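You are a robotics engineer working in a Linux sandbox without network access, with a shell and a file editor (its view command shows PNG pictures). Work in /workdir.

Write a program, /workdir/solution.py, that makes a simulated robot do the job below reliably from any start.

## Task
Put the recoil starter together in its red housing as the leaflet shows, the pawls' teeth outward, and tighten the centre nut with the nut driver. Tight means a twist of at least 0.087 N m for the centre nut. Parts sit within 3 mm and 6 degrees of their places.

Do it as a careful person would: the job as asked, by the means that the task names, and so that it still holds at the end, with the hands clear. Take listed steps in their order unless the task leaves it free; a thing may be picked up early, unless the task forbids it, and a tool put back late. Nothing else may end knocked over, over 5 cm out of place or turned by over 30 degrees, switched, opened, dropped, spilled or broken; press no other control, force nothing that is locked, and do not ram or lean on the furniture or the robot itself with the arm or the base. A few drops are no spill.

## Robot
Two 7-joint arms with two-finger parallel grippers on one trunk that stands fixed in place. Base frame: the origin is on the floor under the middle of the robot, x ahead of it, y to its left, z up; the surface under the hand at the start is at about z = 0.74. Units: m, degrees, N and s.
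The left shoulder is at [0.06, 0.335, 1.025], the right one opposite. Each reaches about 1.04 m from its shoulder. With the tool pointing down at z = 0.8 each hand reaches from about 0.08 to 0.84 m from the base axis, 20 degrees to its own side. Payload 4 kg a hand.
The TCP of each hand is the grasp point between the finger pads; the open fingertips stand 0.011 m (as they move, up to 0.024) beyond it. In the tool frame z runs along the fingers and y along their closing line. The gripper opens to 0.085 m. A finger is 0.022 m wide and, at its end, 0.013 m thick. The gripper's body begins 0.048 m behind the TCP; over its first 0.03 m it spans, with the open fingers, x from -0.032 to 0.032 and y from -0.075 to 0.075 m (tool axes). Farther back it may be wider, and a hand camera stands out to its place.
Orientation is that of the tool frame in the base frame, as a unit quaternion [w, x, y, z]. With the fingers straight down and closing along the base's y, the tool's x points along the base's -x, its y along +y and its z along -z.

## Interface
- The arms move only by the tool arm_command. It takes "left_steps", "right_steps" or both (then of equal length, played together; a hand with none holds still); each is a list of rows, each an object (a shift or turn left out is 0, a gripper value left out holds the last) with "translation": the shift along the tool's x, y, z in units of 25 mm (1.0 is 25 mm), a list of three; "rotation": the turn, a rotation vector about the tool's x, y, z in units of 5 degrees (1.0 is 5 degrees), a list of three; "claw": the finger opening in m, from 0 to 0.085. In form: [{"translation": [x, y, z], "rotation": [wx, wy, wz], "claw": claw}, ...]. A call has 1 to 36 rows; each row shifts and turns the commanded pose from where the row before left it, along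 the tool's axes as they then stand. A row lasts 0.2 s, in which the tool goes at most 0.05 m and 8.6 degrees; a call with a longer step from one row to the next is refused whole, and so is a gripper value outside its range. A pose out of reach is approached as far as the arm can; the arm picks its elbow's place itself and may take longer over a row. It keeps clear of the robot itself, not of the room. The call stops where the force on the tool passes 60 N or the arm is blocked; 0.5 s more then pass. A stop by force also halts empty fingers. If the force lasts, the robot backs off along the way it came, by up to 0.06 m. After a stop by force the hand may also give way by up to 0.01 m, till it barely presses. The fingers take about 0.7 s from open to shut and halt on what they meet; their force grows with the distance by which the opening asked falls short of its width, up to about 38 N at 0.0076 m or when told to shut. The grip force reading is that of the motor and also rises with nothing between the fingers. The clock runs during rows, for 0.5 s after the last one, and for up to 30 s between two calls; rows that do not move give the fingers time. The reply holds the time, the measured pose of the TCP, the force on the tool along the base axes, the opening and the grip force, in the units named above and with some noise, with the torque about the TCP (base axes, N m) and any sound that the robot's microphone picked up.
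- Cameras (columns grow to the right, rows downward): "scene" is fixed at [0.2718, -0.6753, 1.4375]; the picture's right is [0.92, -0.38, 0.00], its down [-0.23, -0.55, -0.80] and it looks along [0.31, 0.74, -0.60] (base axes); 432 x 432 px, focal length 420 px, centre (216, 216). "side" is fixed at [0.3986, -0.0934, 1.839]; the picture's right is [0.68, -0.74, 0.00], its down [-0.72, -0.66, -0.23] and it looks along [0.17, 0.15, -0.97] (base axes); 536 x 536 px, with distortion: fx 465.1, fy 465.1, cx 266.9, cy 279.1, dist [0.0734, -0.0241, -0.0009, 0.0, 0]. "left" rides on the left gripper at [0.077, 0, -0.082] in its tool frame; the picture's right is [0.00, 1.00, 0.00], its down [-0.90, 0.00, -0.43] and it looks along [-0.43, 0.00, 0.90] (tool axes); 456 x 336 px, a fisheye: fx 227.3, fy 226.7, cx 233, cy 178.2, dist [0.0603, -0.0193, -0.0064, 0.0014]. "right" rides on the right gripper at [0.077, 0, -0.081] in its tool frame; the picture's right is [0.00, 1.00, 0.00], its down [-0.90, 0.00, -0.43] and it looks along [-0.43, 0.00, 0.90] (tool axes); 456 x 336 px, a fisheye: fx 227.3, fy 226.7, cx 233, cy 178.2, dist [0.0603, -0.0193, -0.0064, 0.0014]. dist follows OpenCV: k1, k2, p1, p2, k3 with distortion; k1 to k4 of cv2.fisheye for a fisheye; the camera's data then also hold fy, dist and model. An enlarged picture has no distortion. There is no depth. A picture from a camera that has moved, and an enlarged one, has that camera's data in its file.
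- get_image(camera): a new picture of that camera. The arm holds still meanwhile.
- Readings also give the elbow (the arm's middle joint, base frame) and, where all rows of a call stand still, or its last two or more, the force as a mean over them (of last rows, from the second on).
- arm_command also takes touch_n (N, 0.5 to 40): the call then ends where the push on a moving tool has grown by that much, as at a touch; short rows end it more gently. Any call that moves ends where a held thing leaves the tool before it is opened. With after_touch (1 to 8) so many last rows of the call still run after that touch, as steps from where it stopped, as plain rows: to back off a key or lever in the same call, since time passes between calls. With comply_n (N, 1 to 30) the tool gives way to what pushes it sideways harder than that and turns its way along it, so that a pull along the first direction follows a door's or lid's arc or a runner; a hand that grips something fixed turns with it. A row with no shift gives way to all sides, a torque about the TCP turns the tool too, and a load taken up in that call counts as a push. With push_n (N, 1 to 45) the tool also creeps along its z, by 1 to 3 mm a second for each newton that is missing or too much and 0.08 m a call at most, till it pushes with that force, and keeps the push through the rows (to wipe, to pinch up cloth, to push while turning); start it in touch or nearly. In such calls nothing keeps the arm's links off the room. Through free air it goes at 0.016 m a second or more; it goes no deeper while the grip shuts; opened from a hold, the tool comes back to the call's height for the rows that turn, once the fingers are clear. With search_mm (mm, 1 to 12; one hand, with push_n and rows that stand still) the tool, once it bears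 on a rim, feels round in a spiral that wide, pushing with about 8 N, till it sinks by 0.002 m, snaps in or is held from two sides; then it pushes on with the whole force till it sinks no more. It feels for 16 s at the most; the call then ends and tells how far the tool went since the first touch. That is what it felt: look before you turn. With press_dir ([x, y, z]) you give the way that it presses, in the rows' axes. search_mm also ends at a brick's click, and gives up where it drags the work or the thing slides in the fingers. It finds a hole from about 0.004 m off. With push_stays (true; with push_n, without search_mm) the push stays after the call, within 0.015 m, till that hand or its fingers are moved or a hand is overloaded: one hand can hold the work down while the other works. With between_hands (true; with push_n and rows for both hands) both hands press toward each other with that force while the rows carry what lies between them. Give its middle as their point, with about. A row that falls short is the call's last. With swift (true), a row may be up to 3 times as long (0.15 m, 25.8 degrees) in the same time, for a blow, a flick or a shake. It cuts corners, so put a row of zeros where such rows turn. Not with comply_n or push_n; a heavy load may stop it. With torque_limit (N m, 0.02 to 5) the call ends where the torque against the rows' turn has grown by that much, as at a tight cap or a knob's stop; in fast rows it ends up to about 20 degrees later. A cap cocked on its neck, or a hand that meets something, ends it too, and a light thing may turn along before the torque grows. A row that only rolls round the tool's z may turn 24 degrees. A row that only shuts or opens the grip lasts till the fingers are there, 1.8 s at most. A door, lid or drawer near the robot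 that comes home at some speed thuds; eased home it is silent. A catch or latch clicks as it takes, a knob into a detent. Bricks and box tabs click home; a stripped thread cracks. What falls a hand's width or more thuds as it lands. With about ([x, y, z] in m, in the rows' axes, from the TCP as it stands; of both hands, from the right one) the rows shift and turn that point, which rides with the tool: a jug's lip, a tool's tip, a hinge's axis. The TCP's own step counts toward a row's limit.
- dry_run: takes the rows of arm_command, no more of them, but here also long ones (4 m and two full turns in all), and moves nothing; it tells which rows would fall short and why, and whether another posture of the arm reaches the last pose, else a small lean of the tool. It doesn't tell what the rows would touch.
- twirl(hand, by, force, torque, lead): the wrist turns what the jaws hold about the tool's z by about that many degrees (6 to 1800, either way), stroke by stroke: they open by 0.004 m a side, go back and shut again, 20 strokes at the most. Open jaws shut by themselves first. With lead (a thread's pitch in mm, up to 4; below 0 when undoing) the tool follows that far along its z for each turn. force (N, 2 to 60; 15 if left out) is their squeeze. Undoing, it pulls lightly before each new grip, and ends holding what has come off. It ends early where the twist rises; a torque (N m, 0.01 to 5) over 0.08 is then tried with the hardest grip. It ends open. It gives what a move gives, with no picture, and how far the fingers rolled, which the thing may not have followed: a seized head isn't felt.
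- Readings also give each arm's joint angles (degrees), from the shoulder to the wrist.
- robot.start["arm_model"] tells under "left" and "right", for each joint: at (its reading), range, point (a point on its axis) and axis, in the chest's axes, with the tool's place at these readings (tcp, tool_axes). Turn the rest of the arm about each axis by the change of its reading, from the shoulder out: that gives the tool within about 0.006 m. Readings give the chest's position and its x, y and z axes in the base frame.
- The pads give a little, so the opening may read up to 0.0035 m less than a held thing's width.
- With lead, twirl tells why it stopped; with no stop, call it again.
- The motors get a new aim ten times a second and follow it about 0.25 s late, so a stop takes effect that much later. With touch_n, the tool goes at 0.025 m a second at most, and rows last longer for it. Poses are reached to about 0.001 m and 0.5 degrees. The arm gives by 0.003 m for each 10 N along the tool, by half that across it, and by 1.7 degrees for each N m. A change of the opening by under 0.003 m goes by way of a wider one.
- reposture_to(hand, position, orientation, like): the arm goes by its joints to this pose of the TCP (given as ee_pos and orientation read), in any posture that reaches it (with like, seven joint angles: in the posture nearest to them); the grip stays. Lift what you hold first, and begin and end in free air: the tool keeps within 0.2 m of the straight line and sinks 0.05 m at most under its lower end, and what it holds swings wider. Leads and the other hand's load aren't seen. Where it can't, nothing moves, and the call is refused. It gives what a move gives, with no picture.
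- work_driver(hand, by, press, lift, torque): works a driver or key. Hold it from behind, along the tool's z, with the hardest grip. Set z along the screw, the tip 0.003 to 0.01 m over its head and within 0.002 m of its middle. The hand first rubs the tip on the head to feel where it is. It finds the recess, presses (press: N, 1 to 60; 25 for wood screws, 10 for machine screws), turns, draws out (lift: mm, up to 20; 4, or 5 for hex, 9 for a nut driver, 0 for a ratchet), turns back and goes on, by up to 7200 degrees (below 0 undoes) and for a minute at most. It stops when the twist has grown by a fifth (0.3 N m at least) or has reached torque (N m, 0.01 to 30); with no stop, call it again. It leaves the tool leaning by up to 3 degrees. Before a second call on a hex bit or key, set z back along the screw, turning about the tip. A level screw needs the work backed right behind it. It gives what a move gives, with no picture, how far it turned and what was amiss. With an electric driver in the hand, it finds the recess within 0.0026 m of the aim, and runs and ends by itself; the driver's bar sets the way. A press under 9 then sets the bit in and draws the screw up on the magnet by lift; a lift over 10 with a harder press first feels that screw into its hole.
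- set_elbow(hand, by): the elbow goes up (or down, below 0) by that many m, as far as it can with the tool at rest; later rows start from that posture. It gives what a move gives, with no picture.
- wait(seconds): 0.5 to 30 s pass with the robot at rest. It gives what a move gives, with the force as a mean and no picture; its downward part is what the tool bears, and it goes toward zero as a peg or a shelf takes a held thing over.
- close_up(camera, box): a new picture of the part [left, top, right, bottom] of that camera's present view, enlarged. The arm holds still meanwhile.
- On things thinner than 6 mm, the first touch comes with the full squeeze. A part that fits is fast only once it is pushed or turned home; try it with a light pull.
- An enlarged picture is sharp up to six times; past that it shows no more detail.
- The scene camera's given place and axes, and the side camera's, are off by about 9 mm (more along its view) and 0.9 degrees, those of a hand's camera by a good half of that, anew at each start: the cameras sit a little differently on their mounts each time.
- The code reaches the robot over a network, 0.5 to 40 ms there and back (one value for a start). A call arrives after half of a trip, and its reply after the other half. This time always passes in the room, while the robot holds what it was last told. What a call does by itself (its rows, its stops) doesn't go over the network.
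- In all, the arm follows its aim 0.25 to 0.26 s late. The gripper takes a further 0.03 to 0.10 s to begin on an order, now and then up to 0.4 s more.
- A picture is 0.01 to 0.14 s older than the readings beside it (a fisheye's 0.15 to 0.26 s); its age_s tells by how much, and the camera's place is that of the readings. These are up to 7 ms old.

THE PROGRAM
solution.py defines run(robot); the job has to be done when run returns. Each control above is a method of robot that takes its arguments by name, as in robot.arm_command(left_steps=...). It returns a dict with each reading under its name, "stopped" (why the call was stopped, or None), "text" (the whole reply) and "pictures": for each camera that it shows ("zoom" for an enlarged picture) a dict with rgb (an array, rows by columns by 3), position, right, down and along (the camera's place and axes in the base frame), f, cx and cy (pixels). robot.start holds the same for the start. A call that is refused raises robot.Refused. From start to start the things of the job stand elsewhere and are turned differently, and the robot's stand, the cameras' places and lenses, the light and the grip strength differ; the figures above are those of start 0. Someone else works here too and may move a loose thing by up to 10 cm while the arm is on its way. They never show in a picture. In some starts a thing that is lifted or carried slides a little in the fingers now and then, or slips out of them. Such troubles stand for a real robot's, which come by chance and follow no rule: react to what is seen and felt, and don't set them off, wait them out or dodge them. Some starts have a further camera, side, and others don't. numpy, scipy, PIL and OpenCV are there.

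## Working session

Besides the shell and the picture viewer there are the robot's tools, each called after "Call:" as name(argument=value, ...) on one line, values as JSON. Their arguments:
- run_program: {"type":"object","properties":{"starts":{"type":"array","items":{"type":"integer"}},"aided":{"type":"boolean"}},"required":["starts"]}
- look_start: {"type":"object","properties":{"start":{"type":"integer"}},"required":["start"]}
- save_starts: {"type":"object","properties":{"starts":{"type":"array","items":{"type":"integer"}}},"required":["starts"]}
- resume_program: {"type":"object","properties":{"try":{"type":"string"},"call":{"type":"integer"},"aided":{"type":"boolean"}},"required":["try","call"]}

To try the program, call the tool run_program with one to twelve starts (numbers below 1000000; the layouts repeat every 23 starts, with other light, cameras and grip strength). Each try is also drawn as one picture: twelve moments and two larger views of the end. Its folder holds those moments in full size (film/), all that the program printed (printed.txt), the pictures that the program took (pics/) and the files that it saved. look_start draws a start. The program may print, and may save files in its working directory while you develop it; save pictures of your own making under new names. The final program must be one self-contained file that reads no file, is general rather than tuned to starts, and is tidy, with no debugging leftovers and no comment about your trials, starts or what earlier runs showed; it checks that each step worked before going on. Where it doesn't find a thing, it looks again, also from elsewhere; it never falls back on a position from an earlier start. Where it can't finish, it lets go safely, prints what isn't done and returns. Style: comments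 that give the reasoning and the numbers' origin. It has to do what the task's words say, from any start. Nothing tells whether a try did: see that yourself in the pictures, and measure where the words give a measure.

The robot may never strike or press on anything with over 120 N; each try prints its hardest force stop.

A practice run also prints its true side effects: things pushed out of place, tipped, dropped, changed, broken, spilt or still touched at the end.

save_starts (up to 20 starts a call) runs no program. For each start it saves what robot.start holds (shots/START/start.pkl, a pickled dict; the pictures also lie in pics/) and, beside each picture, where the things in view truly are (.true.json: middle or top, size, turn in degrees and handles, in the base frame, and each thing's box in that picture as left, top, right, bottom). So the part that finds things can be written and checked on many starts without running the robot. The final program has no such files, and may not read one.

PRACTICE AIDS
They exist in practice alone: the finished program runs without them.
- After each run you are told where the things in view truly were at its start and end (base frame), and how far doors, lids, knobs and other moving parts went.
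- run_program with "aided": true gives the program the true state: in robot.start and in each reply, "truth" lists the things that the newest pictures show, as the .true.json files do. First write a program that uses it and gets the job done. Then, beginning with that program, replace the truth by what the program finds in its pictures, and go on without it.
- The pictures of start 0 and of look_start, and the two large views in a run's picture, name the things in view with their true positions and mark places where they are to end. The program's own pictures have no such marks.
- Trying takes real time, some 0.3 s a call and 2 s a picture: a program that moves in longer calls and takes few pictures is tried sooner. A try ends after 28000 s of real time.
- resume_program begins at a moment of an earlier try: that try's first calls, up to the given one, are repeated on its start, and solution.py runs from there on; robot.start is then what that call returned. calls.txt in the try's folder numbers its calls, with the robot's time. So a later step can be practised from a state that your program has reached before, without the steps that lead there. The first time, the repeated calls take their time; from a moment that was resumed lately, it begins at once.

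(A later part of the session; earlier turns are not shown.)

```bash
cd /workdir; cat src/a_head.py src/b_shapes.py
```

```text
"""Assembles the recoil starter as its leaflet shows and tightens the centre nut.

1. Both hand cameras are calibrated on the housing's vent slots, which also places the housing.
2. The table is surveyed, and whatever lies in the housing is taken out.
3. In the leaflet's order each part is measured, stood upright if need be, picked up, measured again in
   the fingers, fitted by touch and then looked at in its seat.
4. The nut is started by hand. One hand passes the nut driver to the other, which tightens the nut, and
   the driver goes back the way it came.

Lengths are in metres and angles in degrees; poses are 4 x 4 matrices in the base frame. The sizes of the
parts and of the gripper were measured in calibrated close-ups.
"""
import itertools
import math

import cv2
import numpy as np
from scipy.optimize import least_squares
from scipy.spatial import cKDTree
from scipy.spatial.transform import Rotation

MM = 0.001
X, Y, Z = np.eye(3)
DOWN = np.diag([-1.0, 1.0, -1.0])     # fingers down, closing along y, camera on the robot's side


class Trouble(Exception):
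    """A step has failed in a way that a fresh look and another try may mend."""


class GiveUp(Exception):
    """The job cannot be finished."""


# ---------------------------------------------------------------------------------------------- geometry

def unit(v):
    return v / (np.linalg.norm(v, axis=-1, keepdims=True) + 1e-12)


def turn(axis, degrees):
    return Rotation.from_rotvec(unit(np.asarray(axis, float)) * math.radians(degrees)).as_matrix()


def swing(a, b):
    """The shortest rotation that takes direction a to direction b."""
    axis = np.cross(a, b)
    if np.linalg.norm(axis) < 1e-9:
        axis = np.cross(a, X if abs(a[0]) < 0.9 else Y)
    return turn(axis, angle(a, b))


def angle(a, b):
    return math.degrees(math.atan2(np.linalg.norm(np.cross(a, b)), np.dot(a, b)))


def heading(v):
    return math.degrees(math.atan2(v[1], v[0]))


def wrap(degrees, period=360.0):
    return (degrees + period / 2) % period - period / 2


def rotvec(R):
    return Rotation.from_matrix(R).as_rotvec(degrees=True)


def frame(R=np.eye(3), p=(0, 0, 0)):
    T = np.eye(4)
    T[:3, :3], T[:3, 3] = R, p
    return T


def level(p, yaw=0.0):
    return frame(turn(Z, yaw), p)


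def inv(T):
    return frame(T[:3, :3].T, -T[:3, :3].T @ T[:3, 3])


def apply(T, points):
    return np.asarray(points) @ T[:3, :3].T + T[:3, 3]


def shifted(T, by):
    return frame(T[:3, :3], T[:3, 3] + by)


def turned(T, R, about):
    return frame(R @ T[:3, :3], about + R @ (T[:3, 3] - about))


def blend(A, B, s):
    R = Rotation.from_rotvec(s * rotvec(B[:3, :3] @ A[:3, :3].T), degrees=True).as_matrix()
    return frame(R @ A[:3, :3], A[:3, 3] + s * (B[:3, 3] - A[:3, 3]))


def flat_distance(a, b):
    return math.hypot(a[0] - b[0], a[1] - b[1])


# ------------------------------------------------------------------------------------------------ shapes
# Shapes are given in millimetres, with the origin under their middle and z up as assembled.

class Lathe:
    """A body of revolution about z, from (z, radius) pairs and the radius of its bore."""

    def __init__(self, profile, bore=0.0):
        self.z, self.r = np.array(profile, float).T * MM
        self.bore = bore * MM

    def distance(self, P):
        rho, z = np.hypot(P[..., 0], P[..., 1]), P[..., 2]
        d = np.maximum(rho - np.interp(z, self.z, self.r), np.maximum(self.z[0] - z, z - self.z[-1]))
        return np.maximum(d, self.bore - rho) if self.bore else d

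    def outline(self, eye, spacing):
        """Points and directions of the two lines along which a ray from the eye grazes the side."""
        n = max(2, round((self.z[-1] - self.z[0]) / spacing))
        z = self.z[0] + (np.arange(n) + 0.5) / n * (self.z[-1] - self.z[0])
        r = np.interp(z, self.z, self.r)
        slope = (np.interp(z + 0.1 * MM, self.z, self.r) - r) / (0.1 * MM)
        cosine = (r + slope * (eye[2] - z)) / (math.hypot(eye[0], eye[1]) + 1e-9)
        z, r, slope, cosine = (np.tile(v[np.abs(cosine) < 0.95], 2) for v in (z, r, slope, cosine))
        a = math.atan2(eye[1], eye[0]) + np.arccos(cosine) * np.repeat([1, -1], len(z) // 2)
        return (np.c_[r * np.cos(a), r * np.sin(a), z],
                unit(np.c_[slope * np.cos(a), slope * np.sin(a), np.ones(len(z))]))

    def skin(self):
        heights = np.linspace(self.z[0], self.z[-1], 2 + int((self.z[-1] - self.z[0]) / (4 * MM)))
        rings = [(np.interp(z, self.z, self.r), z) for z in heights]
        if self.bore:
            rings.append((self.bore, self.z[-1]))
        return np.vstack([sample(ring(r / MM, z / MM), 3 * MM)[0] for r, z in rings])


class Prism:
    """An upright prism on a convex polygon whose corners run anticlockwise."""

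    def __init__(self, polygon, bottom, top):
        self.polygon, self.bottom, self.top = np.array(polygon, float), bottom, top
        side = np.roll(self.polygon, -1, 0) - self.polygon
        self.normals = unit(np.c_[side[:, 1], -side[:, 0]])
        self.offsets = (self.normals * self.polygon).sum(1) * MM

    def distance(self, P):
        side = (P[..., :2] @ self.normals.T - self.offsets).max(-1)
        return np.maximum(side, np.maximum(self.bottom * MM - P[..., 2], P[..., 2] - self.top * MM))

    def edges(self):
        return ([loop(self.polygon, self.bottom), loop(self.polygon, self.top)]
                + [[(x, y, self.bottom), (x, y, self.top)] for x, y in self.polygon])

    def corners(self):
        return np.vstack([loop(self.polygon, self.bottom)[1:], loop(self.polygon, self.top)[1:]]) * MM

    def skin(self):
        return np.vstack([self.corners()] + [sample(edge, 3 * MM)[0] for edge in self.edges()])


def rectangle(length, width, x=0.0, y=0.0, yaw=0.0):
    corners = np.array([(-1, -1), (1, -1), (1, 1), (-1, 1)]) * (length / 2, width / 2) + (x, y)
    return corners @ turn(Z, yaw)[:2, :2].T


def regular(radius, sides):
    a = np.arange(sides) * 2 * math.pi / sides
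    return radius * np.c_[np.cos(a), np.sin(a)]


def loop(polygon, z):
    return np.array([(x, y, z) for x, y in [*polygon, polygon[0]]], float)


def ring(radius, z):
    return loop(regular(radius, 72), z)


def sample(line, spacing):
    """Evenly spaced points on a polyline, and its direction at each."""
    line = np.array(line, float) * MM
    step = np.diff(line, axis=0)
    ends = np.r_[0, np.cumsum(np.linalg.norm(step, axis=1))]
    n = max(round(ends[-1] / spacing), 12 if len(line) > 12 else 1)
    s = (np.arange(n) + 0.5) / n * ends[-1]
    i = np.searchsorted(ends, s) - 1
    return line[i] + unit(step[i]) * (s - ends[i])[:, None], unit(step[i])


class Rest:
    """A way in which a part can lie.

    down is the part's own direction that then points down, and period the yaw after which it looks the same
    (0 if it is round). A part that lies wrongly is next turned onto another side; it may be let go short of
    that by some degrees, as it topples the rest of the way."""

    def __init__(self, down, period=0, onto=None, short=0):
        self.down, self.period, self.onto, self.short = unit(np.array(down, float)), period, onto, short

    def rotations(self, step):
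        return [turn(Z, yaw) @ swing(self.down, -Z) for yaw in np.arange(0, max(self.period, 1), step)]


class Pinch:
    """A direction in which the fingers can close on a part, and the part's width that way.

    patch lies midway between the two faces that the pads meet, and ledge is the height of any wider portion
    under the pads. A rough pinch will do to move a part, but not to fit it."""

    def __init__(self, axis, width, xs, ys, zs, ledge=0, rough=False):
        self.axis, self.width, self.ledge, self.rough = axis, width * MM, ledge * MM, rough
        self.patch = np.array(list(itertools.product(xs, ys, zs)), float) * MM


def diameters(width, bottom, top, angles=range(0, 180, 10), **options):
    return [Pinch(turn(Z, a) @ X, width, [0], [0], np.linspace(bottom, top, 8), **options) for a in angles]


class Shape:
    """A rigid body: solids for hiding and collisions, and the edges that show in a picture."""

    def __init__(self, name, solids, edges, spacing, rests=(Rest(-Z),), pinches=()):
        self.name, self.solids, self.spacing, self.rests, self.pinches = name, solids, spacing * MM, rests, pinches
        self.points, self.directions = map(np.vstack, zip(*(sample(e, self.spacing) for e in edges)))
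        self.skin = np.vstack([solid.skin() for solid in solids])
        self.middle = (self.skin.min(0) + self.skin.max(0)) / 2
        self.radius = np.linalg.norm(self.skin - self.middle, axis=1).max()
        self.height = self.skin[:, 2].max()

    def distance(self, P):
        """Roughly the distance of points from the body, negative inside it."""
        return np.min([solid.distance(P) for solid in self.solids], axis=0)

    def hides(self, P, eye, steps):
        """Whether the body stands between points and the eye, all in its own frame."""
        path = P[:, None] + unit(eye - P)[:, None] * steps[:, None]
        return (self.distance(path) < -0.1 * MM).any(1)

    def seen(self, T, eye, blockers=()):
        """The edge points and their directions that an eye sees with the body at T."""
        own_eye = apply(inv(T), eye)
        parts = [(self.points, self.directions)]
        parts += [s.outline(own_eye, self.spacing) for s in self.solids if isinstance(s, Lathe)]
        P, D = map(np.vstack, zip(*parts))
        keep = ~self.hides(P, own_eye, np.geomspace(0.4 * MM, 2 * self.radius, 14))
        P, D = apply(T, P[keep]), D[keep] @ T[:3, :3].T
        for shape, pose in blockers:
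            keep = ~shape.hides(apply(inv(pose), P), apply(inv(pose), eye), np.arange(2, 90, 2) * MM)
            P, D = P[keep], D[keep]
        return P, D

    def centre(self, T):
        return apply(T, self.middle)

    def lowest(self, T):
        return apply(T, self.skin)[:, 2].min()

    def resting(self, R, point, floor):
        """The pose with rotation R that has its middle over a point and stands on a floor."""
        T = frame(R, np.asarray(point) - R @ self.middle)
        return shifted(T, Z * (floor - self.lowest(T)))


def tube(name, radius, bore, height, spacing, coils=(), **options):
    circles = [(radius, 0), (radius, height), (bore, 0), (bore, height)] + [(radius, z) for z in coils]
    return Shape(name, [Lathe([(0, radius), (height, radius)], bore)], [ring(*c) for c in circles], spacing, **options)


# The sizes are those of the edges as they show; the edges are bevelled by about 0.3 mm.
CASSETTE = tube('spring cassette', 29, 7.7, 12, 3, pinches=diameters(58, 6, 12))
BLUE_WASHER = tube('blue washer', 16.9, 7.7, 4.9, 2, pinches=diameters(33.8, 1.5, 4.9))
STEEL_WASHER = tube('steel washer', 10.7, 3.35, 1.9, 1.5, pinches=diameters(21.4, 0, 1.9))
SPRING = tube('friction spring', 10.1, 8, 12, 1.5, coils=[6], rests=[Rest(-Z), Rest(Y, 180, onto=-Z, short=25)],
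              pinches=[*diameters(20.2, 2, 10), Pinch(Z, 12, [-8, 0, 8], [-4, 0, 4], [6], rough=True)])
PLATE = Shape('guide plate', [Lathe([(0, 33.7), (2.3, 33.7)], 3.5), Lathe([(2.3, 13.7), (12, 13.7)], 3.5)],
              [ring(33.7, 0), ring(33.7, 2.3), ring(13.7, 2.3), ring(13.7, 12), ring(3.5, 12)], 3,
              pinches=diameters(27.4, 5.5, 12, ledge=2.3))

NUT_BODY = Prism(regular(5.6, 6), 0, 4.7)       # M6: 10 mm across the flats, corners on x
NUT = Shape('centre nut', [NUT_BODY], NUT_BODY.edges() + [ring(3.45, 0), ring(3.45, 4.7)], 0.9,
            rests=[Rest(-Z, 60), Rest(Y, 180, onto=-Z, short=30)],
            pinches=[*diameters(9.8, 0, 4.7, (30, 90, 150)), *diameters(11.2, 0, 4.7, rough=True),
                     Pinch(Z, 4.7, [-3, 3], [-3, 0, 3], [2.35], rough=True)])

POCKET_X, POCKET_DEPTH = 27, 5.5                # the pockets lie on the reel's x axis
REEL_BLOCK = Prism(rectangle(79.8, 47.6), 16, 29.8)
REEL = Shape('rope reel', [Lathe([(0, 69.8), (16, 69.8)], 7.7), REEL_BLOCK],
             [ring(69.8, 0), ring(69.8, 16), ring(7.7, 29.8), *REEL_BLOCK.edges(),
              *(loop(rectangle(11.6, 25.5, x), 29.8) for x in (POCKET_X, -POCKET_X))], 3, rests=[Rest(-Z, 180)],
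             pinches=[Pinch(Y, 47.6, [-8, 0, 8], [0], [20, 24, 28], ledge=16)])

# The pawl is a bar along y, rounded at -y. Its tooth points along x and is flush with the bar's top.
# It stays upright only if it is set down squarely, but topples safely onto its broad back.
PAWL_BAR = Prism([(4.8, 11.9), (-4.8, 11.9), (-4.8, -9.4), (-4.1, -11.2), (-2.3, -11.9), (2.3, -11.9), (4.1, -11.2),
                  (4.8, -9.4)], 0, 14.9)
PAWL_TOOTH = Prism([(4, 11.9), (4, -2.7), (4.8, -2.7), (14.7, 11.9)], 6.8, 14.9)
PAWL = Shape('pawl', [PAWL_BAR, PAWL_TOOTH],
             [loop(PAWL_BAR.polygon, 0), loop([*PAWL_BAR.polygon[1:], *PAWL_TOOTH.polygon[2:]], 14.9),
              [(4.8, 11.9, 0), (4.8, 11.9, 6.8), (14.7, 11.9, 6.8), (4.8, -2.7, 6.8)],
              [(14.7, 11.9, 6.8), (14.7, 11.9, 14.9)], [(-4.8, 11.9, 0), (-4.8, 11.9, 14.9)]], 1.5,
             rests=[Rest(-Z, 360), Rest(-X, 360, onto=-Z, short=6), Rest(Z, 360, onto=-X, short=25),
                    Rest(Y, 360, onto=-X, short=30), Rest(-Y, 360, onto=-X, short=30),
                    Rest((0.91, -0.41, 0), 360, onto=Y, short=28), Rest((0.57, 0, -0.82), 360, onto=-Z, short=0)],
             pinches=[Pinch(Y, 23.8, [-2, 0, 2], [0], range(1, 15)),
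                      Pinch(Z, 14.9, [-4, 0, 4], range(-10, 11, 2), [7.45], rough=True),
                      Pinch(X, 9.6, [0], [-9, -7.5, -6], range(2, 15, 2), rough=True),
                      *(Pinch(turn(Z, -a) @ X, 19.5 * math.cos(math.radians(a)), [-4.8, 14.7], [11.9], range(8, 15),
                              rough=True) for a in (4, 14, 22))])        # from the corner to the tooth's tip

# The driver's origin is the mouth of its socket; z runs to the end of the handle, which is 34 mm wide and
# 30 mm high as it lies. It rests on the socket and the handle, so its axis rises by 2.5 degrees.
DRIVER = Shape('nut driver', [Lathe([(0, 6.8), (22, 6.8), (28, 3.1), (125, 3.1)]),
                              Lathe([(125, 8), (127, 11.5), (132, 13.2), (146, 12.3), (160, 15), (175, 16.5),
                                     (215, 16.8), (222, 16), (227, 13), (230, 7)])],
               [ring(6.8, 0), ring(8, 125), ring(9, 229.5)], 2.5, rests=[Rest((1, 0, -0.044), 360)])

# Heights on the housing count from the table top, and one ear points along -x.
FLOOR, POST_TOP, STUD_TOP = 16, 72, 96
SLOT_RADIUS, SLOT_HEIGHT = 56 * MM, 16 * MM   # 18 dark slots, the first at 10 degrees
BOARD = Prism(rectangle(199, 229), 0, 12)
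EARS = [Prism(rectangle(17, 18, 90, 0, a), 12, 42) for a in (60, 180, 300)]
HOUSING = Shape('housing', [BOARD, *EARS, Lathe([(12, 82), (FLOOR, 82)]), Lathe([(FLOOR, 82), (42, 82)], 79.5),
                            Lathe([(FLOOR, 7), (70, 7), (POST_TOP, 5.4)]), Lathe([(POST_TOP, 3), (STUD_TOP, 3)])],
                [*(edge for solid in (BOARD, *EARS) for edge in solid.edges()),
                 *(loop(rectangle(27.5, 5, 56, 0, a), FLOOR) for a in range(10, 360, 20)),
                 *(ring(*circle) for circle in ((82, 12), (82, 42), (79.5, 42), (79.5, FLOOR), (7, FLOOR), (7, 70)))], 4)
SCREWS = np.vstack([loop(rectangle(177, 206), 12)[1:], loop(regular(93, 6)[1::2], 42)[1:]]) * MM

# The holder is a board with two ribs along y, on which the washers lie, and a peg.
HOLDER_BOARD = Prism(rectangle(200, 180), 0, 16)
HOLDER_RIBS = [Prism(rectangle(8, 36, -60, 50), 16, 24), Prism(rectangle(8, 36, 0, 50), 16, 24),
               Prism(regular(6, 8) + (60, 50), 16, 24)]
HOLDER = Shape('holder', [HOLDER_BOARD, *HOLDER_RIBS],
               HOLDER_BOARD.edges() + [loop(rib.polygon, z) for rib in HOLDER_RIBS for z in (16, 24)], 4,
               rests=[Rest(-Z, 360)])

# The leaflet is an A3 sheet that rises along x from its lower edge, which is the y axis.
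LEAFLET_SLOPE = 60
LEAFLET_SHEET = Prism(rectangle(297, 420, 148.5), -150, 0)
LEAFLET = Shape('leaflet', [LEAFLET_SHEET], [[(60, -210, 0), (0, -210, 0), (0, 210, 0), (60, 210, 0)]], 5)


def tip_length(opening):
    """How far the fingertips stand beyond the TCP; they swing on an arc as they open."""
    return float(np.interp(opening, [0, 0.022, 0.034, 0.045, 0.058, 0.07, 0.085],
                           [0.0241, 0.024, 0.023, 0.0217, 0.0191, 0.0161, 0.0108]))


def gripper_boxes(width, play=0.0):
    """The gripper as boxes in the tool frame (rows of x0, x1, y0, y1, z0, z1), the eight of the fingers first.

    They take in the room that each finger needs to open by play."""
    y, out, tip = width / 2 / MM, (width / 2 + play) / MM, tip_length(width) / MM
    finger = [(-11, 11, y, out + 7.5, tip - 5, tip), (-11, 11, y, out + 13.5, tip - 42, tip - 5),
              (-19, 19, y, out + 33, tip - 62, tip - 42), (-20, 20, y, 76, -95, tip - 58)]
    mirrored = [(x0, x1, -y1, -y0, z0, z1) for x0, x1, y0, y1, z0, z1 in finger]
    body = [(-32, 32, -45, 45, -100, -46.5), (-46, 46, -46, 46, -330, -100), (-63, -38, -18, 18, -122, -83),
            (40, 100, -17, 17, -125, -81), (40, 82, -52, 52, -172, -140)]
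    return np.array(finger + mirrored + body) * MM


class Fingers:
    """The two fingers at some opening, as something that hides edges from the hand's camera."""

    def __init__(self, opening):
        self.boxes = gripper_boxes(opening)[[0, 1, 2, 4, 5, 6]] + np.tile([-0.7 * MM, 0.7 * MM], 3)

    def distance(self, P):
        return box_distance(P, self.boxes)

    hides = Shape.hides


def box_corners(boxes):
    return boxes[:, list(itertools.product((0, 1), (2, 3), (4, 5)))].reshape(-1, 3)


def box_distance(P, boxes):
    beyond = np.maximum(boxes[:, 0::2] - P[..., None, :], P[..., None, :] - boxes[:, 1::2])
    return (np.linalg.norm(np.maximum(beyond, 0), axis=-1) + np.minimum(beyond.max(-1), 0)).min(-1)
```

```bash
cd /workdir; cat src/c_view.py src/d_hand.py
```

```text
# ------------------------------------------------------------------------------------------------ vision

class View:
    """A picture with its lens and the camera's pose (x right, y down, z along the view)."""

    def __init__(self, picture, pose):
        self.rgb = np.asarray(picture['rgb'])[..., :3]
        self.focal = np.array([picture['f'], picture.get('fy', picture['f'])], float)
        self.principal = np.array([picture['cx'], picture['cy']], float)
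        self.fisheye = picture['dist'] if picture.get('model') == 'fisheye' else None
        self.pose, self.eye = pose, pose[:3, 3]
        self.fields = {}

    def _bend(self, theta):
        return theta * (1 + sum(k * theta ** (2 * i + 2) for i, k in enumerate(self.fisheye)))

    def project(self, P):
        v = (np.asarray(P) - self.eye) @ self.pose[:3, :3]
        if self.fisheye is None:
            return self.principal + self.focal * v[..., :2] / np.maximum(v[..., 2:], 1e-3)
        rho = np.linalg.norm(v[..., :2], axis=-1, keepdims=True) + 1e-12
        return self.principal + self.focal * v[..., :2] / rho * self._bend(np.arctan2(rho, v[..., 2:]))

    def ray(self, uv):
        v = (np.asarray(uv, float) - self.principal) / self.focal
        if self.fisheye is not None:
            rho = np.linalg.norm(v, axis=-1, keepdims=True) + 1e-12
            theta = np.linspace(0, 1.4, 200)
            v = v / rho * np.tan(np.interp(rho, self._bend(theta), theta))
        return unit(np.concatenate([v, np.ones_like(v[..., :1])], -1) @ self.pose[:3, :3].T)

    def on_level(self, uv, z):
        ray = self.ray(uv)
        return self.eye + ray * (z - self.eye[2]) / np.minimum(ray[..., 2:], -0.05)

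    def inside(self, uv, margin=2):
        return ((uv >= margin) & (uv < np.array(self.rgb.shape[1::-1]) - 1 - margin)).all(-1)

    def scale(self, point):
        """Pixels per metre at a point."""
        return self.focal[0] / max(np.dot(point - self.eye, self.pose[:3, 2]), 0.02)

    def plan(self, centre, half, pixel):
        """The picture as it falls on the level square round a point, and each pixel's place there."""
        g = np.arange(-half, half, pixel)
        P = np.dstack([*np.meshgrid(centre[0] + g, centre[1] + g), np.full((len(g), len(g)), centre[2])])
        smooth = cv2.GaussianBlur(self.rgb, (0, 0), 0.4 * pixel * self.scale(centre))
        return lookup(smooth, self.project(P)), P

    def field(self, blur):
        blur = round(max(blur, 0.8) * 4) / 4
        if blur not in self.fields:
            self.fields[blur] = edge_field(self.rgb, blur)
        return self.fields[blur]

    def edges(self, shape, T, blockers=()):
        """A shape's visible edge points, with their pixels and their normals in the picture."""
        P, D = shape.seen(T, self.eye, blockers)
        uv = self.project(P)
        along = self.project(P + 0.1 * MM * D) - uv
        return P, uv, unit(np.c_[along[:, 1], -along[:, 0]])


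LYING = [2 * MM, 2 * MM, 0.02 * MM, 0.03, 0.03, 5]        # the slack of a thing that lies on a known level
FAINT_EDGE = 0.02       # the table's brush marks and the cameras' grain stay below this step per blur radius


def lookup(image, uv):
    uv = np.asarray(uv, np.float32)
    return cv2.remap(image, uv[..., 0], uv[..., 1], cv2.INTER_LINEAR)


def tones(rgb, blur):
    """The smoothed picture on a logarithmic scale, on which an edge's step hardly depends on the light."""
    return cv2.GaussianBlur(np.log(rgb.astype(np.float32) + 25), (0, 0), blur)


def edge_field(rgb, blur):
    """Edge directions as doubled-angle vectors: about 1 long on a clear edge and 0 on a plain surface."""
    smooth = tones(rgb, 0.8 * blur)
    gx, gy = (cv2.Sobel(smooth, cv2.CV_32F, i, 1 - i, scale=blur / 8) for i in (1, 0))
    xx, xy, yy = (cv2.GaussianBlur((a * b).mean(2), (0, 0), 0.6 * blur) for a, b in ((gx, gx), (gx, gy), (gy, gy)))
    return np.dstack([xx - yy, 2 * xy]) / (xx + yy + FAINT_EDGE ** 2)[..., None]


def doubled(normals):
    return np.c_[normals[:, 0] ** 2 - normals[:, 1] ** 2, 2 * normals[:, 0] * normals[:, 1]]


def agreement(shape, T, views, blockers=(), tolerance=0.3 * MM):
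    """How well the pictures' edges follow a shape's: 0 for chance, 1 for a clear edge all along."""
    scores = []
    for view in views:
        _, uv, normals = view.edges(shape, T, blockers)
        keep = view.inside(uv)
        if keep.sum() < 8:
            scores.append(0.0)
            continue
        field = view.field(tolerance * view.scale(shape.centre(T)))
        scores.append((lookup(field, uv[None, keep])[0] * doubled(normals[keep])).sum(1).mean())
    return float(np.mean(scores))


def novelty(shape, T, view, known, tolerance):
    """Like agreement, but it does not count edges that run along known ones (their pixels and normals)."""
    _, uv, normals = view.edges(shape, T)
    scale = view.scale(shape.centre(T))
    scores = (lookup(view.field(tolerance * scale), uv[None])[0] * doubled(normals)).sum(1)
    near = (np.abs(known[0] - uv.mean(0)) < 1.5 * shape.radius * scale).all(1)
    apart, across = (uv[:, None] - known[0][near]) / scale, known[1][near]
    explained = ((np.abs((apart * across).sum(2)) < tolerance + 0.8 * MM) & (np.abs(normals @ across.T) > 0.8)
                 & (np.linalg.norm(apart, axis=2) < tolerance + 2.5 * MM)).any(1)
    return float((scores * view.inside(uv) * np.where(explained, 0.25, 1)).mean())


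def search(shape, poses, view, reach, tolerance, blockers=()):
    """Slides the edges of each pose over the picture, level and up to reach to every side.

    Returns a map of the agreement for each pose, and the shift that each cell of the maps stands for."""
    outlines = [view.edges(shape, T, blockers) for T in poses]
    points = np.vstack([P for P, _, _ in outlines] + [poses[0][:3, 3]])
    height = np.median(points[:, 2])
    centre = view.on_level(view.project(points.mean(0)), height)
    pixel = tolerance / 1.5
    spots = [(view.on_level(uv, height) - centre)[:, :2] / pixel for _, uv, _ in outlines]
    size, n = int(np.abs(np.vstack(spots)).max(initial=0)) + 2, round(reach / pixel)
    image, places = view.plan(centre, (size + n + 0.25) * pixel, pixel)
    field = edge_field(image, 1.5) * view.inside(view.project(places), 2 + 3 * tolerance * view.scale(centre))[..., None]
    maps, field = [], cv2.split(field.astype(np.float32))
    for (_, uv, normals), spot in zip(outlines, spots):
        along = (view.on_level(uv + normals[:, ::-1] * (1, -1), height) - centre)[:, :2] / pixel - spot
        template = np.zeros((2 * size + 1, 2 * size + 1, 2), np.float32)
        u, v = np.round(spot + size).astype(int).T
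        np.add.at(template, (v, u), -doubled(unit(along)) / max(len(uv), 20))
        maps.append(sum(cv2.matchTemplate(f, t, cv2.TM_CCORR) for f, t in zip(field, cv2.split(template))))
    return np.array(maps), places[size:-size, size:-size] - centre


def fit(shape, T, views, slack, reach=1.5 * MM, blockers=(), axes=np.eye(3)):
    """Refines a pose until the shape's edges lie on the pictures' edges.

    slack tells how far the pose may be off along (metres) and about (degrees) each of the axes."""
    stiffness = 1 / np.r_[slack[:3], np.radians(slack[3:])] ** 2
    moved = np.zeros(6)
    images = [tones(view.rgb, max(0.8, 0.15 * MM * view.scale(shape.centre(T)))) for view in views]
    for width in np.geomspace(reach, 0.35 * MM, 7):
        centre = shape.centre(T)
        rows, misses, weights = [], [], []
        for view, image in zip(views, images):
            P, uv, normals = view.edges(shape, T, blockers)
            keep = view.inside(uv, 4)
            if keep.sum() < 4:
                continue
            P, uv, normals = P[keep], uv[keep], normals[keep]
            span = max(width * view.scale(centre), 1.5)
            offsets = np.arange(-round(4 * span) - 2, round(4 * span) + 3) / 2
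            across = uv[:, None] + offsets[:, None] * normals[:, None]
            sideways = 1.5 * normals[:, None, ::-1] * (1, -1)
            profile = sum(lookup(image, across + k * sideways) for k in (-1, 0, 1)) / 3
            step = np.linalg.norm(profile[:, 4:] - profile[:, :-4], axis=2)
            offsets = offsets[2:-2]
            # Of the steps along each normal, the clear and near one is taken.
            crest = (step >= np.roll(step, 1, 1)) & (step >= np.roll(step, -1, 1))
            merit = crest * step / (step + 0.15) * np.exp(-0.5 * (offsets / span) ** 2)
            pick = merit[:, 1:-1].argmax(1) + 1
            left, top, right = (step[np.arange(len(P)), pick + k] for k in (-1, 0, 1))
            found = offsets[pick] + np.clip(0.25 * (right - left) / np.maximum(2 * top - left - right, 1e-6), -.25, .25)
            slope = np.stack([((view.project(P + MM * a) - uv) * normals).sum(1) / MM for a in np.eye(3)], 1)
            size = np.linalg.norm(slope, axis=1)
            rows.append(np.c_[slope @ axes, np.cross(P - centre, slope) @ axes] / size[:, None])
            misses.append(found / size)
            weights.append(merit.any(1) * top / (top + 0.08))
        if not rows:
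            break
        J, miss, weight = np.vstack(rows), np.concatenate(misses), np.concatenate(weights)
        change = np.zeros(6)
        for _ in range(4):      # an edge is taken to be good to 0.5 mm, as neighbouring points err together
            w = weight / (1 + ((miss - J @ change) / (0.6 * width)) ** 2) / (0.5 * MM) ** 2
            change = np.linalg.solve((J.T * w) @ J + np.diag(stiffness), (J.T * w) @ miss - stiffness * moved)
        moved += change
        T = shifted(turned(T, Rotation.from_rotvec(axes @ change[3:]).as_matrix(), centre), axes @ change[:3])
    return T


def refine(shape, T, views, reach, twist, blockers=()):
    """Refines the pose of a thing whose height is known, and which may be off by reach and by twist degrees."""
    step = math.degrees(1.5 * MM / shape.radius)
    poses = [turned(T, turn(Z, k * step), shape.centre(T)) for k in range(-int(twist / step), int(twist / step) + 1)]
    searches = [search(shape, poses, view, reach, 0.9 * MM, blockers) for view in views]
    shifts = searches[0][1]
    total = sum(maps for maps, _ in searches) - 0.05 * np.linalg.norm(shifts, axis=2) / reach
    k, i, j = np.unravel_index(total.argmax(), total.shape)
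    return fit(shape, shifted(poses[k], shifts[i, j]), views, LYING, blockers=blockers)


def locate(shape, views, guess, floor, reach=20 * MM, blockers=()):
    """Finds how a part lies near a guess, from pictures taken from two sides. Returns (agreement, pose)."""
    step = math.degrees(2.4 * MM / shape.radius)        # its far corners are then within about 1 mm
    poses = [shape.resting(R, guess, floor) for rest in shape.rests for R in rest.rotations(min(step, 12))]
    centres = np.array([shape.centre(T) for T in poses])
    scores, spots = 0, []
    for view in views:
        maps, shifts = search(shape, poses, view, reach, 0.7 * MM, blockers)
        maps = (maps - 0.05 * np.linalg.norm(shifts, axis=2) / reach).reshape(len(poses), -1)      # of twins, the nearer
        scores = scores + maps.max(1)
        spots.append(view.project(centres + shifts.reshape(-1, 3)[maps.argmax(1)]))
    results = []
    for i in np.argsort(-scores)[:4]:
        T = shifted(poses[i], triangulate(views, [uv[i] for uv in spots]) - centres[i])
        if abs(T[2, 3] - poses[i][2, 3]) < 40 * MM:
            T = fit(shape, T, views, [3 * MM] * 3 + [3, 3, 10], blockers=blockers)
            results.append((agreement(shape, T, views, blockers), T))
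    return max(results, key=lambda result: result[0], default=(0.0, poses[0]))


def triangulate(views, pixels):
    A, b = np.zeros((3, 3)), np.zeros(3)
    for view, uv in zip(views, pixels):
        ray = view.ray(uv)
        across = np.eye(3) - np.outer(ray, ray)
        A, b = A + across, b + across @ view.eye
    return np.linalg.lstsq(A, b, rcond=None)[0]


def channels(rgb):
    return cv2.split(cv2.GaussianBlur(rgb.astype(np.float32), (0, 0), 0.8))


def is_red(rgb):
    r, g, b = channels(rgb)
    return (r - g > 0.28 * r + 4) & (b > g - 0.07 * r)


def is_warm(rgb):
    """Orange, also where glare has paled it to the colour of wood."""
    r, g, b = channels(rgb)
    return (r - b > 0.27 * r) & (r - g > 0.1 * r) & (g > b)


def blobs(mask):
    """The connected patches of a mask, largest first."""
    count, labels, stats, _ = cv2.connectedComponentsWithStats(mask.astype(np.uint8), connectivity=4)
    order = sorted(range(1, count), key=lambda i: -stats[i, cv2.CC_STAT_AREA])
    return [labels == i for i in order[:40] if stats[i, cv2.CC_STAT_AREA] > 8]


def pixels(mask):
    return np.argwhere(mask)[:, ::-1].astype(float)


# ------------------------------------------------------------------------------------------------- hands

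WRIST_TO_TCP = 0.31
UPPER_ARM, FOREARM = 0.421, 0.314
ARM_REACH = 0.727       # shoulder to wrist, leaving the elbow bent by some 17 degrees
# A hand's roll counts from where its camera faces the shoulder and grows as the camera swings inward.
# The last joint ends near 0 and 350, so all work keeps to this range and never crosses its ends.
ROLL_RANGE = (10, 325)
POSTURE = [0, 20, -30, 85, 10, 80, 140]      # joint angles with the elbow up and the wrist unwound
ROW_SHIFT, ROW_TURN = 0.04, 8.0
STILL_ROWS = 3          # a picture matches the readings only once the arm has stood for this long


class Link:
    """The robot and its latest readings."""

    def __init__(self, robot):
        self.robot, self.readings = robot, robot.start

    def call(self, control, **arguments):
        try:
            reply = getattr(self.robot, control)(**arguments)
        except self.robot.Refused as refusal:
            raise Trouble(f'{control} was refused: {refusal}') from None
        if 'left_ee_pos' in reply:
            self.readings = reply
        return reply


def camera_axes(picture):
    u, _, v = np.linalg.svd(np.array([picture['right'], picture['down'], picture['along']], float).T)
    return u @ v


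class Hand:
    def __init__(self, link, side):
        start = link.readings
        self.link, self.side, self.sign = link, side, 1 if side == 'left' else -1
        self.shoulder = np.array(start['chest position']) + start['arm_model'][side]['point'][1]
        self.aim = self.pose                    # the commanded pose, from which the rows count
        self.grip = None                        # how it holds a part, while it does
        self.lens = start['pictures'][side]
        axes = camera_axes(self.lens)
        self.camera_turn = self.aim[:3, :3].T @ axes
        # The camera's true pose, relative to the TCP and the reported camera axes. Calibration corrects it.
        self.mount = frame(p=axes.T @ (self.lens['position'] - self.aim[:3, 3]))

    @property
    def pose(self):
        w, x, y, z = self.link.readings[self.side + '_orientation']
        return frame(Rotation.from_quat([x, y, z, w]).as_matrix(), self.link.readings[self.side + '_ee_pos'])

    @property
    def opening(self):
        return self.link.readings[self.side + '_grip_width']

    @property
    def force(self):
        readings = self.link.readings
        return np.array(readings.get(self.side + '_mean force', readings[self.side + '_contact_force']))

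    # ---- what the arm can do

    def outward(self, point):
        return unit((point - self.shoulder) * (1, 1, 0))

    def bearing(self, T):
        return heading(T[:3, 3] - WRIST_TO_TCP * T[:3, 2] - self.shoulder)

    def roll(self, T):
        upright = swing(T[:3, 2], -Z) @ T[:3, :3]
        return (self.sign * (heading(-upright[:, 0]) - self.bearing(T)) + 15) % 360 - 15

    def orientation(self, point, roll, lean=0.0):
        """The tool's axes for working at a point, with the fingers leaning away from the shoulder."""
        out = self.outward(point)
        return turn(np.cross(out, Z), lean) @ turn(Z, heading(out) + self.sign * roll) @ DOWN

    def reaches(self, T):
        arm = T[:3, 3] - WRIST_TO_TCP * T[:3, 2] - self.shoulder
        length = np.linalg.norm(arm)
        if not 0.3 < length < ARM_REACH or not ROLL_RANGE[0] <= self.roll(T) <= ROLL_RANGE[1]:
            return False
        dip = math.acos((FOREARM ** 2 + length ** 2 - UPPER_ARM ** 2) / (2 * FOREARM * length))
        forearm = turn(np.cross(Z, arm), 0.6 * math.degrees(dip)) @ arm      # the elbow is up and somewhat out
        return angle(forearm, T[:3, 2]) < 108       # the wrist bends by 117 degrees at most

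    # ---- moving

    def path(self, start, end, shift=ROW_SHIFT, turn_by=ROW_TURN):
        """Poses from start to end that roll the way round which the last joint allows."""
        yaws = [self.bearing(T) + self.sign * self.roll(T) for T in (start, end)]
        leans = [frame(swing(-Z, T[:3, 2]), T[:3, 3]) for T in (start, end)]
        turning = abs(yaws[1] - yaws[0]) + np.linalg.norm(rotvec(leans[0][:3, :3].T @ leans[1][:3, :3]))
        n = max(1, math.ceil(np.linalg.norm(end[:3, 3] - start[:3, 3]) / shift), math.ceil(turning / turn_by))
        return [blend(*leans, s) @ frame(turn(Z, yaws[0] + s * (yaws[1] - yaws[0])) @ DOWN)
                for s in np.arange(1, n + 1) / n]

    def rows(self, waypoints, shift=ROW_SHIFT, turn_by=ROW_TURN):
        poses = [self.aim]
        for waypoint in waypoints:
            if np.abs(waypoint - poses[-1]).max() > 1e-6 or waypoint is waypoints[-1]:
                poses += self.path(poses[-1], waypoint, shift, turn_by)
        steps = [inv(a) @ b for a, b in zip(poses, poses[1:])]
        return [{'translation': (step[:3, 3] / 0.025).tolist(), 'rotation': (rotvec(step[:3, :3]) / 5).tolist()}
                for step in steps]

    def can_move(self, *waypoints):
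        rows = self.rows(waypoints, shift=0.2, turn_by=40)
        return 'fall short' not in self.link.call('dry_run', **{self.side + '_steps': rows})['text']

    def command(self, rows, **options):
        return self.link.call('arm_command', **{self.side + '_steps': rows}, **options)

    def move(self, *waypoints, opening=None, still=0, shift=ROW_SHIFT, touch=None):
        """Goes through the waypoints. With touch (N) it tells whether a touch ended the move early."""
        rows = self.rows(waypoints, shift) + [{} for _ in range(still)]
        if opening is not None:
            rows[0]['claw'] = float(np.clip(opening, 0, 0.085))
        for i in range(0, len(rows), 36):
            stopped = self.command(rows[i:i + 36], **({'touch_n': touch} if touch else {}))['stopped']
            if stopped:
                self.aim = self.pose
                if touch and 'as much as was asked' in stopped:
                    return True
                raise Trouble(f'the {self.side} hand {stopped}')
        if np.linalg.norm(self.pose[:3, 3] - waypoints[-1][:3, 3]) > 8 * MM:
            self.aim = self.pose
            raise Trouble(f'the {self.side} hand fell short')
        # The readings scatter by 0.5 mm round the commanded pose; a part of the difference is real drift.
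        self.aim = blend(waypoints[-1], self.pose, 0.3)
        return False

    def nudge(self, by, touch=None, shift=4 * MM):
        """A short straight move. Counted from the measured pose, it takes out the joints' backlash."""
        return self.move(shifted(self.aim, by), touch=touch, shift=shift)

    def unwind(self, T):
        """Goes to a pose in free air by the joints, and so into the usual posture."""
        x, y, z, w = Rotation.from_matrix(T[:3, :3]).as_quat().tolist()
        self.link.call('reposture_to', hand=self.side, position=T[:3, 3].tolist(), orientation=[w, x, y, z], like=POSTURE)
        self.aim = self.pose

    def set_opening(self, opening):
        self.command([{'claw': float(np.clip(opening, 0, 0.085))}])

    # ---- looking

    def camera(self, T):
        return frame(T[:3, :3] @ self.camera_turn, T[:3, 3]) @ self.mount

    def viewpoint(self, point, distance, roll, aside=0.0, slant=18.0, lean=0):
        """A pose that shows a point slant degrees off the tool's axis, where the fingers don't cover it."""
        eye = self.camera(np.eye(4))[:3, 3]
        sight = unit(np.array([-math.tan(math.radians(slant)), math.tan(math.radians(aside)), 1]))
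        for leaning, rolled in itertools.product(range(lean, 50, 3), (roll, roll + 10, roll + 20)):
            R = self.orientation(point, rolled, leaning)
            T = frame(R, point - R @ (eye + distance * sight))
            if self.reaches(T):
                return T
        return None

    def look(self, point, radius=None):
        """A picture from the hand's camera: all of it, or enlarged to some radius round a point."""
        if radius is None:
            picture = self.link.call('get_image', camera=self.side)['pictures'][self.side]
        else:
            wide = View(self.lens, self.camera(self.pose))
            size = np.array(wide.rgb.shape[1::-1])
            half = wide.focal[0] * math.atan(radius / np.linalg.norm(point - wide.eye))
            half = float(np.clip(half, size[0] / 12, size[1] / 2))      # sharp up to six times
            middle = np.clip(wide.project(point), half, size - half)
            box = [round(v) for v in (*(middle - half), *(middle + half))]
            picture = self.link.call('close_up', camera=self.side, box=box)['pictures']['zoom']
        reported = frame(camera_axes(picture), self.pose[:3, 3])
        view = View(picture, reported @ self.mount)
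        view.reported, view.target, view.radius = reported, point, radius
        return view


def slot_pixels(view, middle):
    """Where a view shows the middles of the housing's slots, their angles round the post, and its foot."""
    image, places = view.plan(middle, 0.1, 0.4 * MM)
    r, g, _ = channels(image)
    around = cv2.morphologyEx(r - g, cv2.MORPH_CLOSE, np.ones((23, 23), np.uint8))
    centres = []
    for blob in blobs((r - g < 0.5 * around) & (around > 12)):
        width, length = np.sqrt(12 * np.abs(np.linalg.eigvalsh(np.cov(places[blob][:, :2].T))))
        if 3.5 * MM < width < 7 * MM and 25 * MM < length < 31 * MM:        # a whole slot is 5 x 28 mm
            centres.append(places[blob].mean(0))
    if len(centres) < 9:
        return None
    centres = np.array(centres)
    circle = least_squares(lambda c: np.linalg.norm(centres[:, :2] - c[:2], axis=1) - c[2],
                           [*middle[:2], SLOT_RADIUS], loss='soft_l1', f_scale=MM, x_scale=MM)
    centres = centres[np.abs(circle.fun) < 1.5 * MM]
    if len(centres) < 9 or abs(circle.x[2] - SLOT_RADIUS) > 6 * MM:
        return None
    spokes = centres[:, :2] - circle.x[:2]
    return view.project(centres), np.arctan2(spokes[:, 1], spokes[:, 0]), np.r_[circle.x[:2], middle[2]]


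def calibrate(sightings):
    """Fits the hands' camera mounts and the slot circle to (hand, view, pixels, angles, foot) sightings.

    Returns the circle's middle, the heading of one slot, and the typical miss in pixels."""
    hands = list(dict.fromkeys(hand for hand, *_ in sightings))
    phase = np.angle(np.exp(18j * np.concatenate([s[3] for s in sightings])).mean()) / 18
    pitch = math.radians(20)

    def mount(hand, x):
        change = x[4 + 6 * hands.index(hand):][:6]
        return hand.mount @ frame(Rotation.from_rotvec(change[3:]).as_matrix(), change[:3])

    def misses(x):
        result = []
        for hand, view, uv, angles, _ in sightings:
            a = np.round((angles - phase) / pitch) * pitch + x[3]
            view.pose = view.reported @ mount(hand, x)
            view.eye = view.pose[:3, 3]
            result.append(view.project(x[:3] + SLOT_RADIUS * np.c_[np.cos(a), np.sin(a), 0 * a]) - uv)
        return np.concatenate(result).ravel()

    start = np.r_[np.mean([s[4] for s in sightings], axis=0), phase, np.zeros(6 * len(hands))]
    best = least_squares(misses, start, loss='soft_l1', f_scale=0.3, x_scale=MM).x
    miss = np.median(np.abs(misses(best)))
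    for hand in hands:
        hand.mount = mount(hand, best)
    return best[:3], math.degrees(best[3]), miss
```

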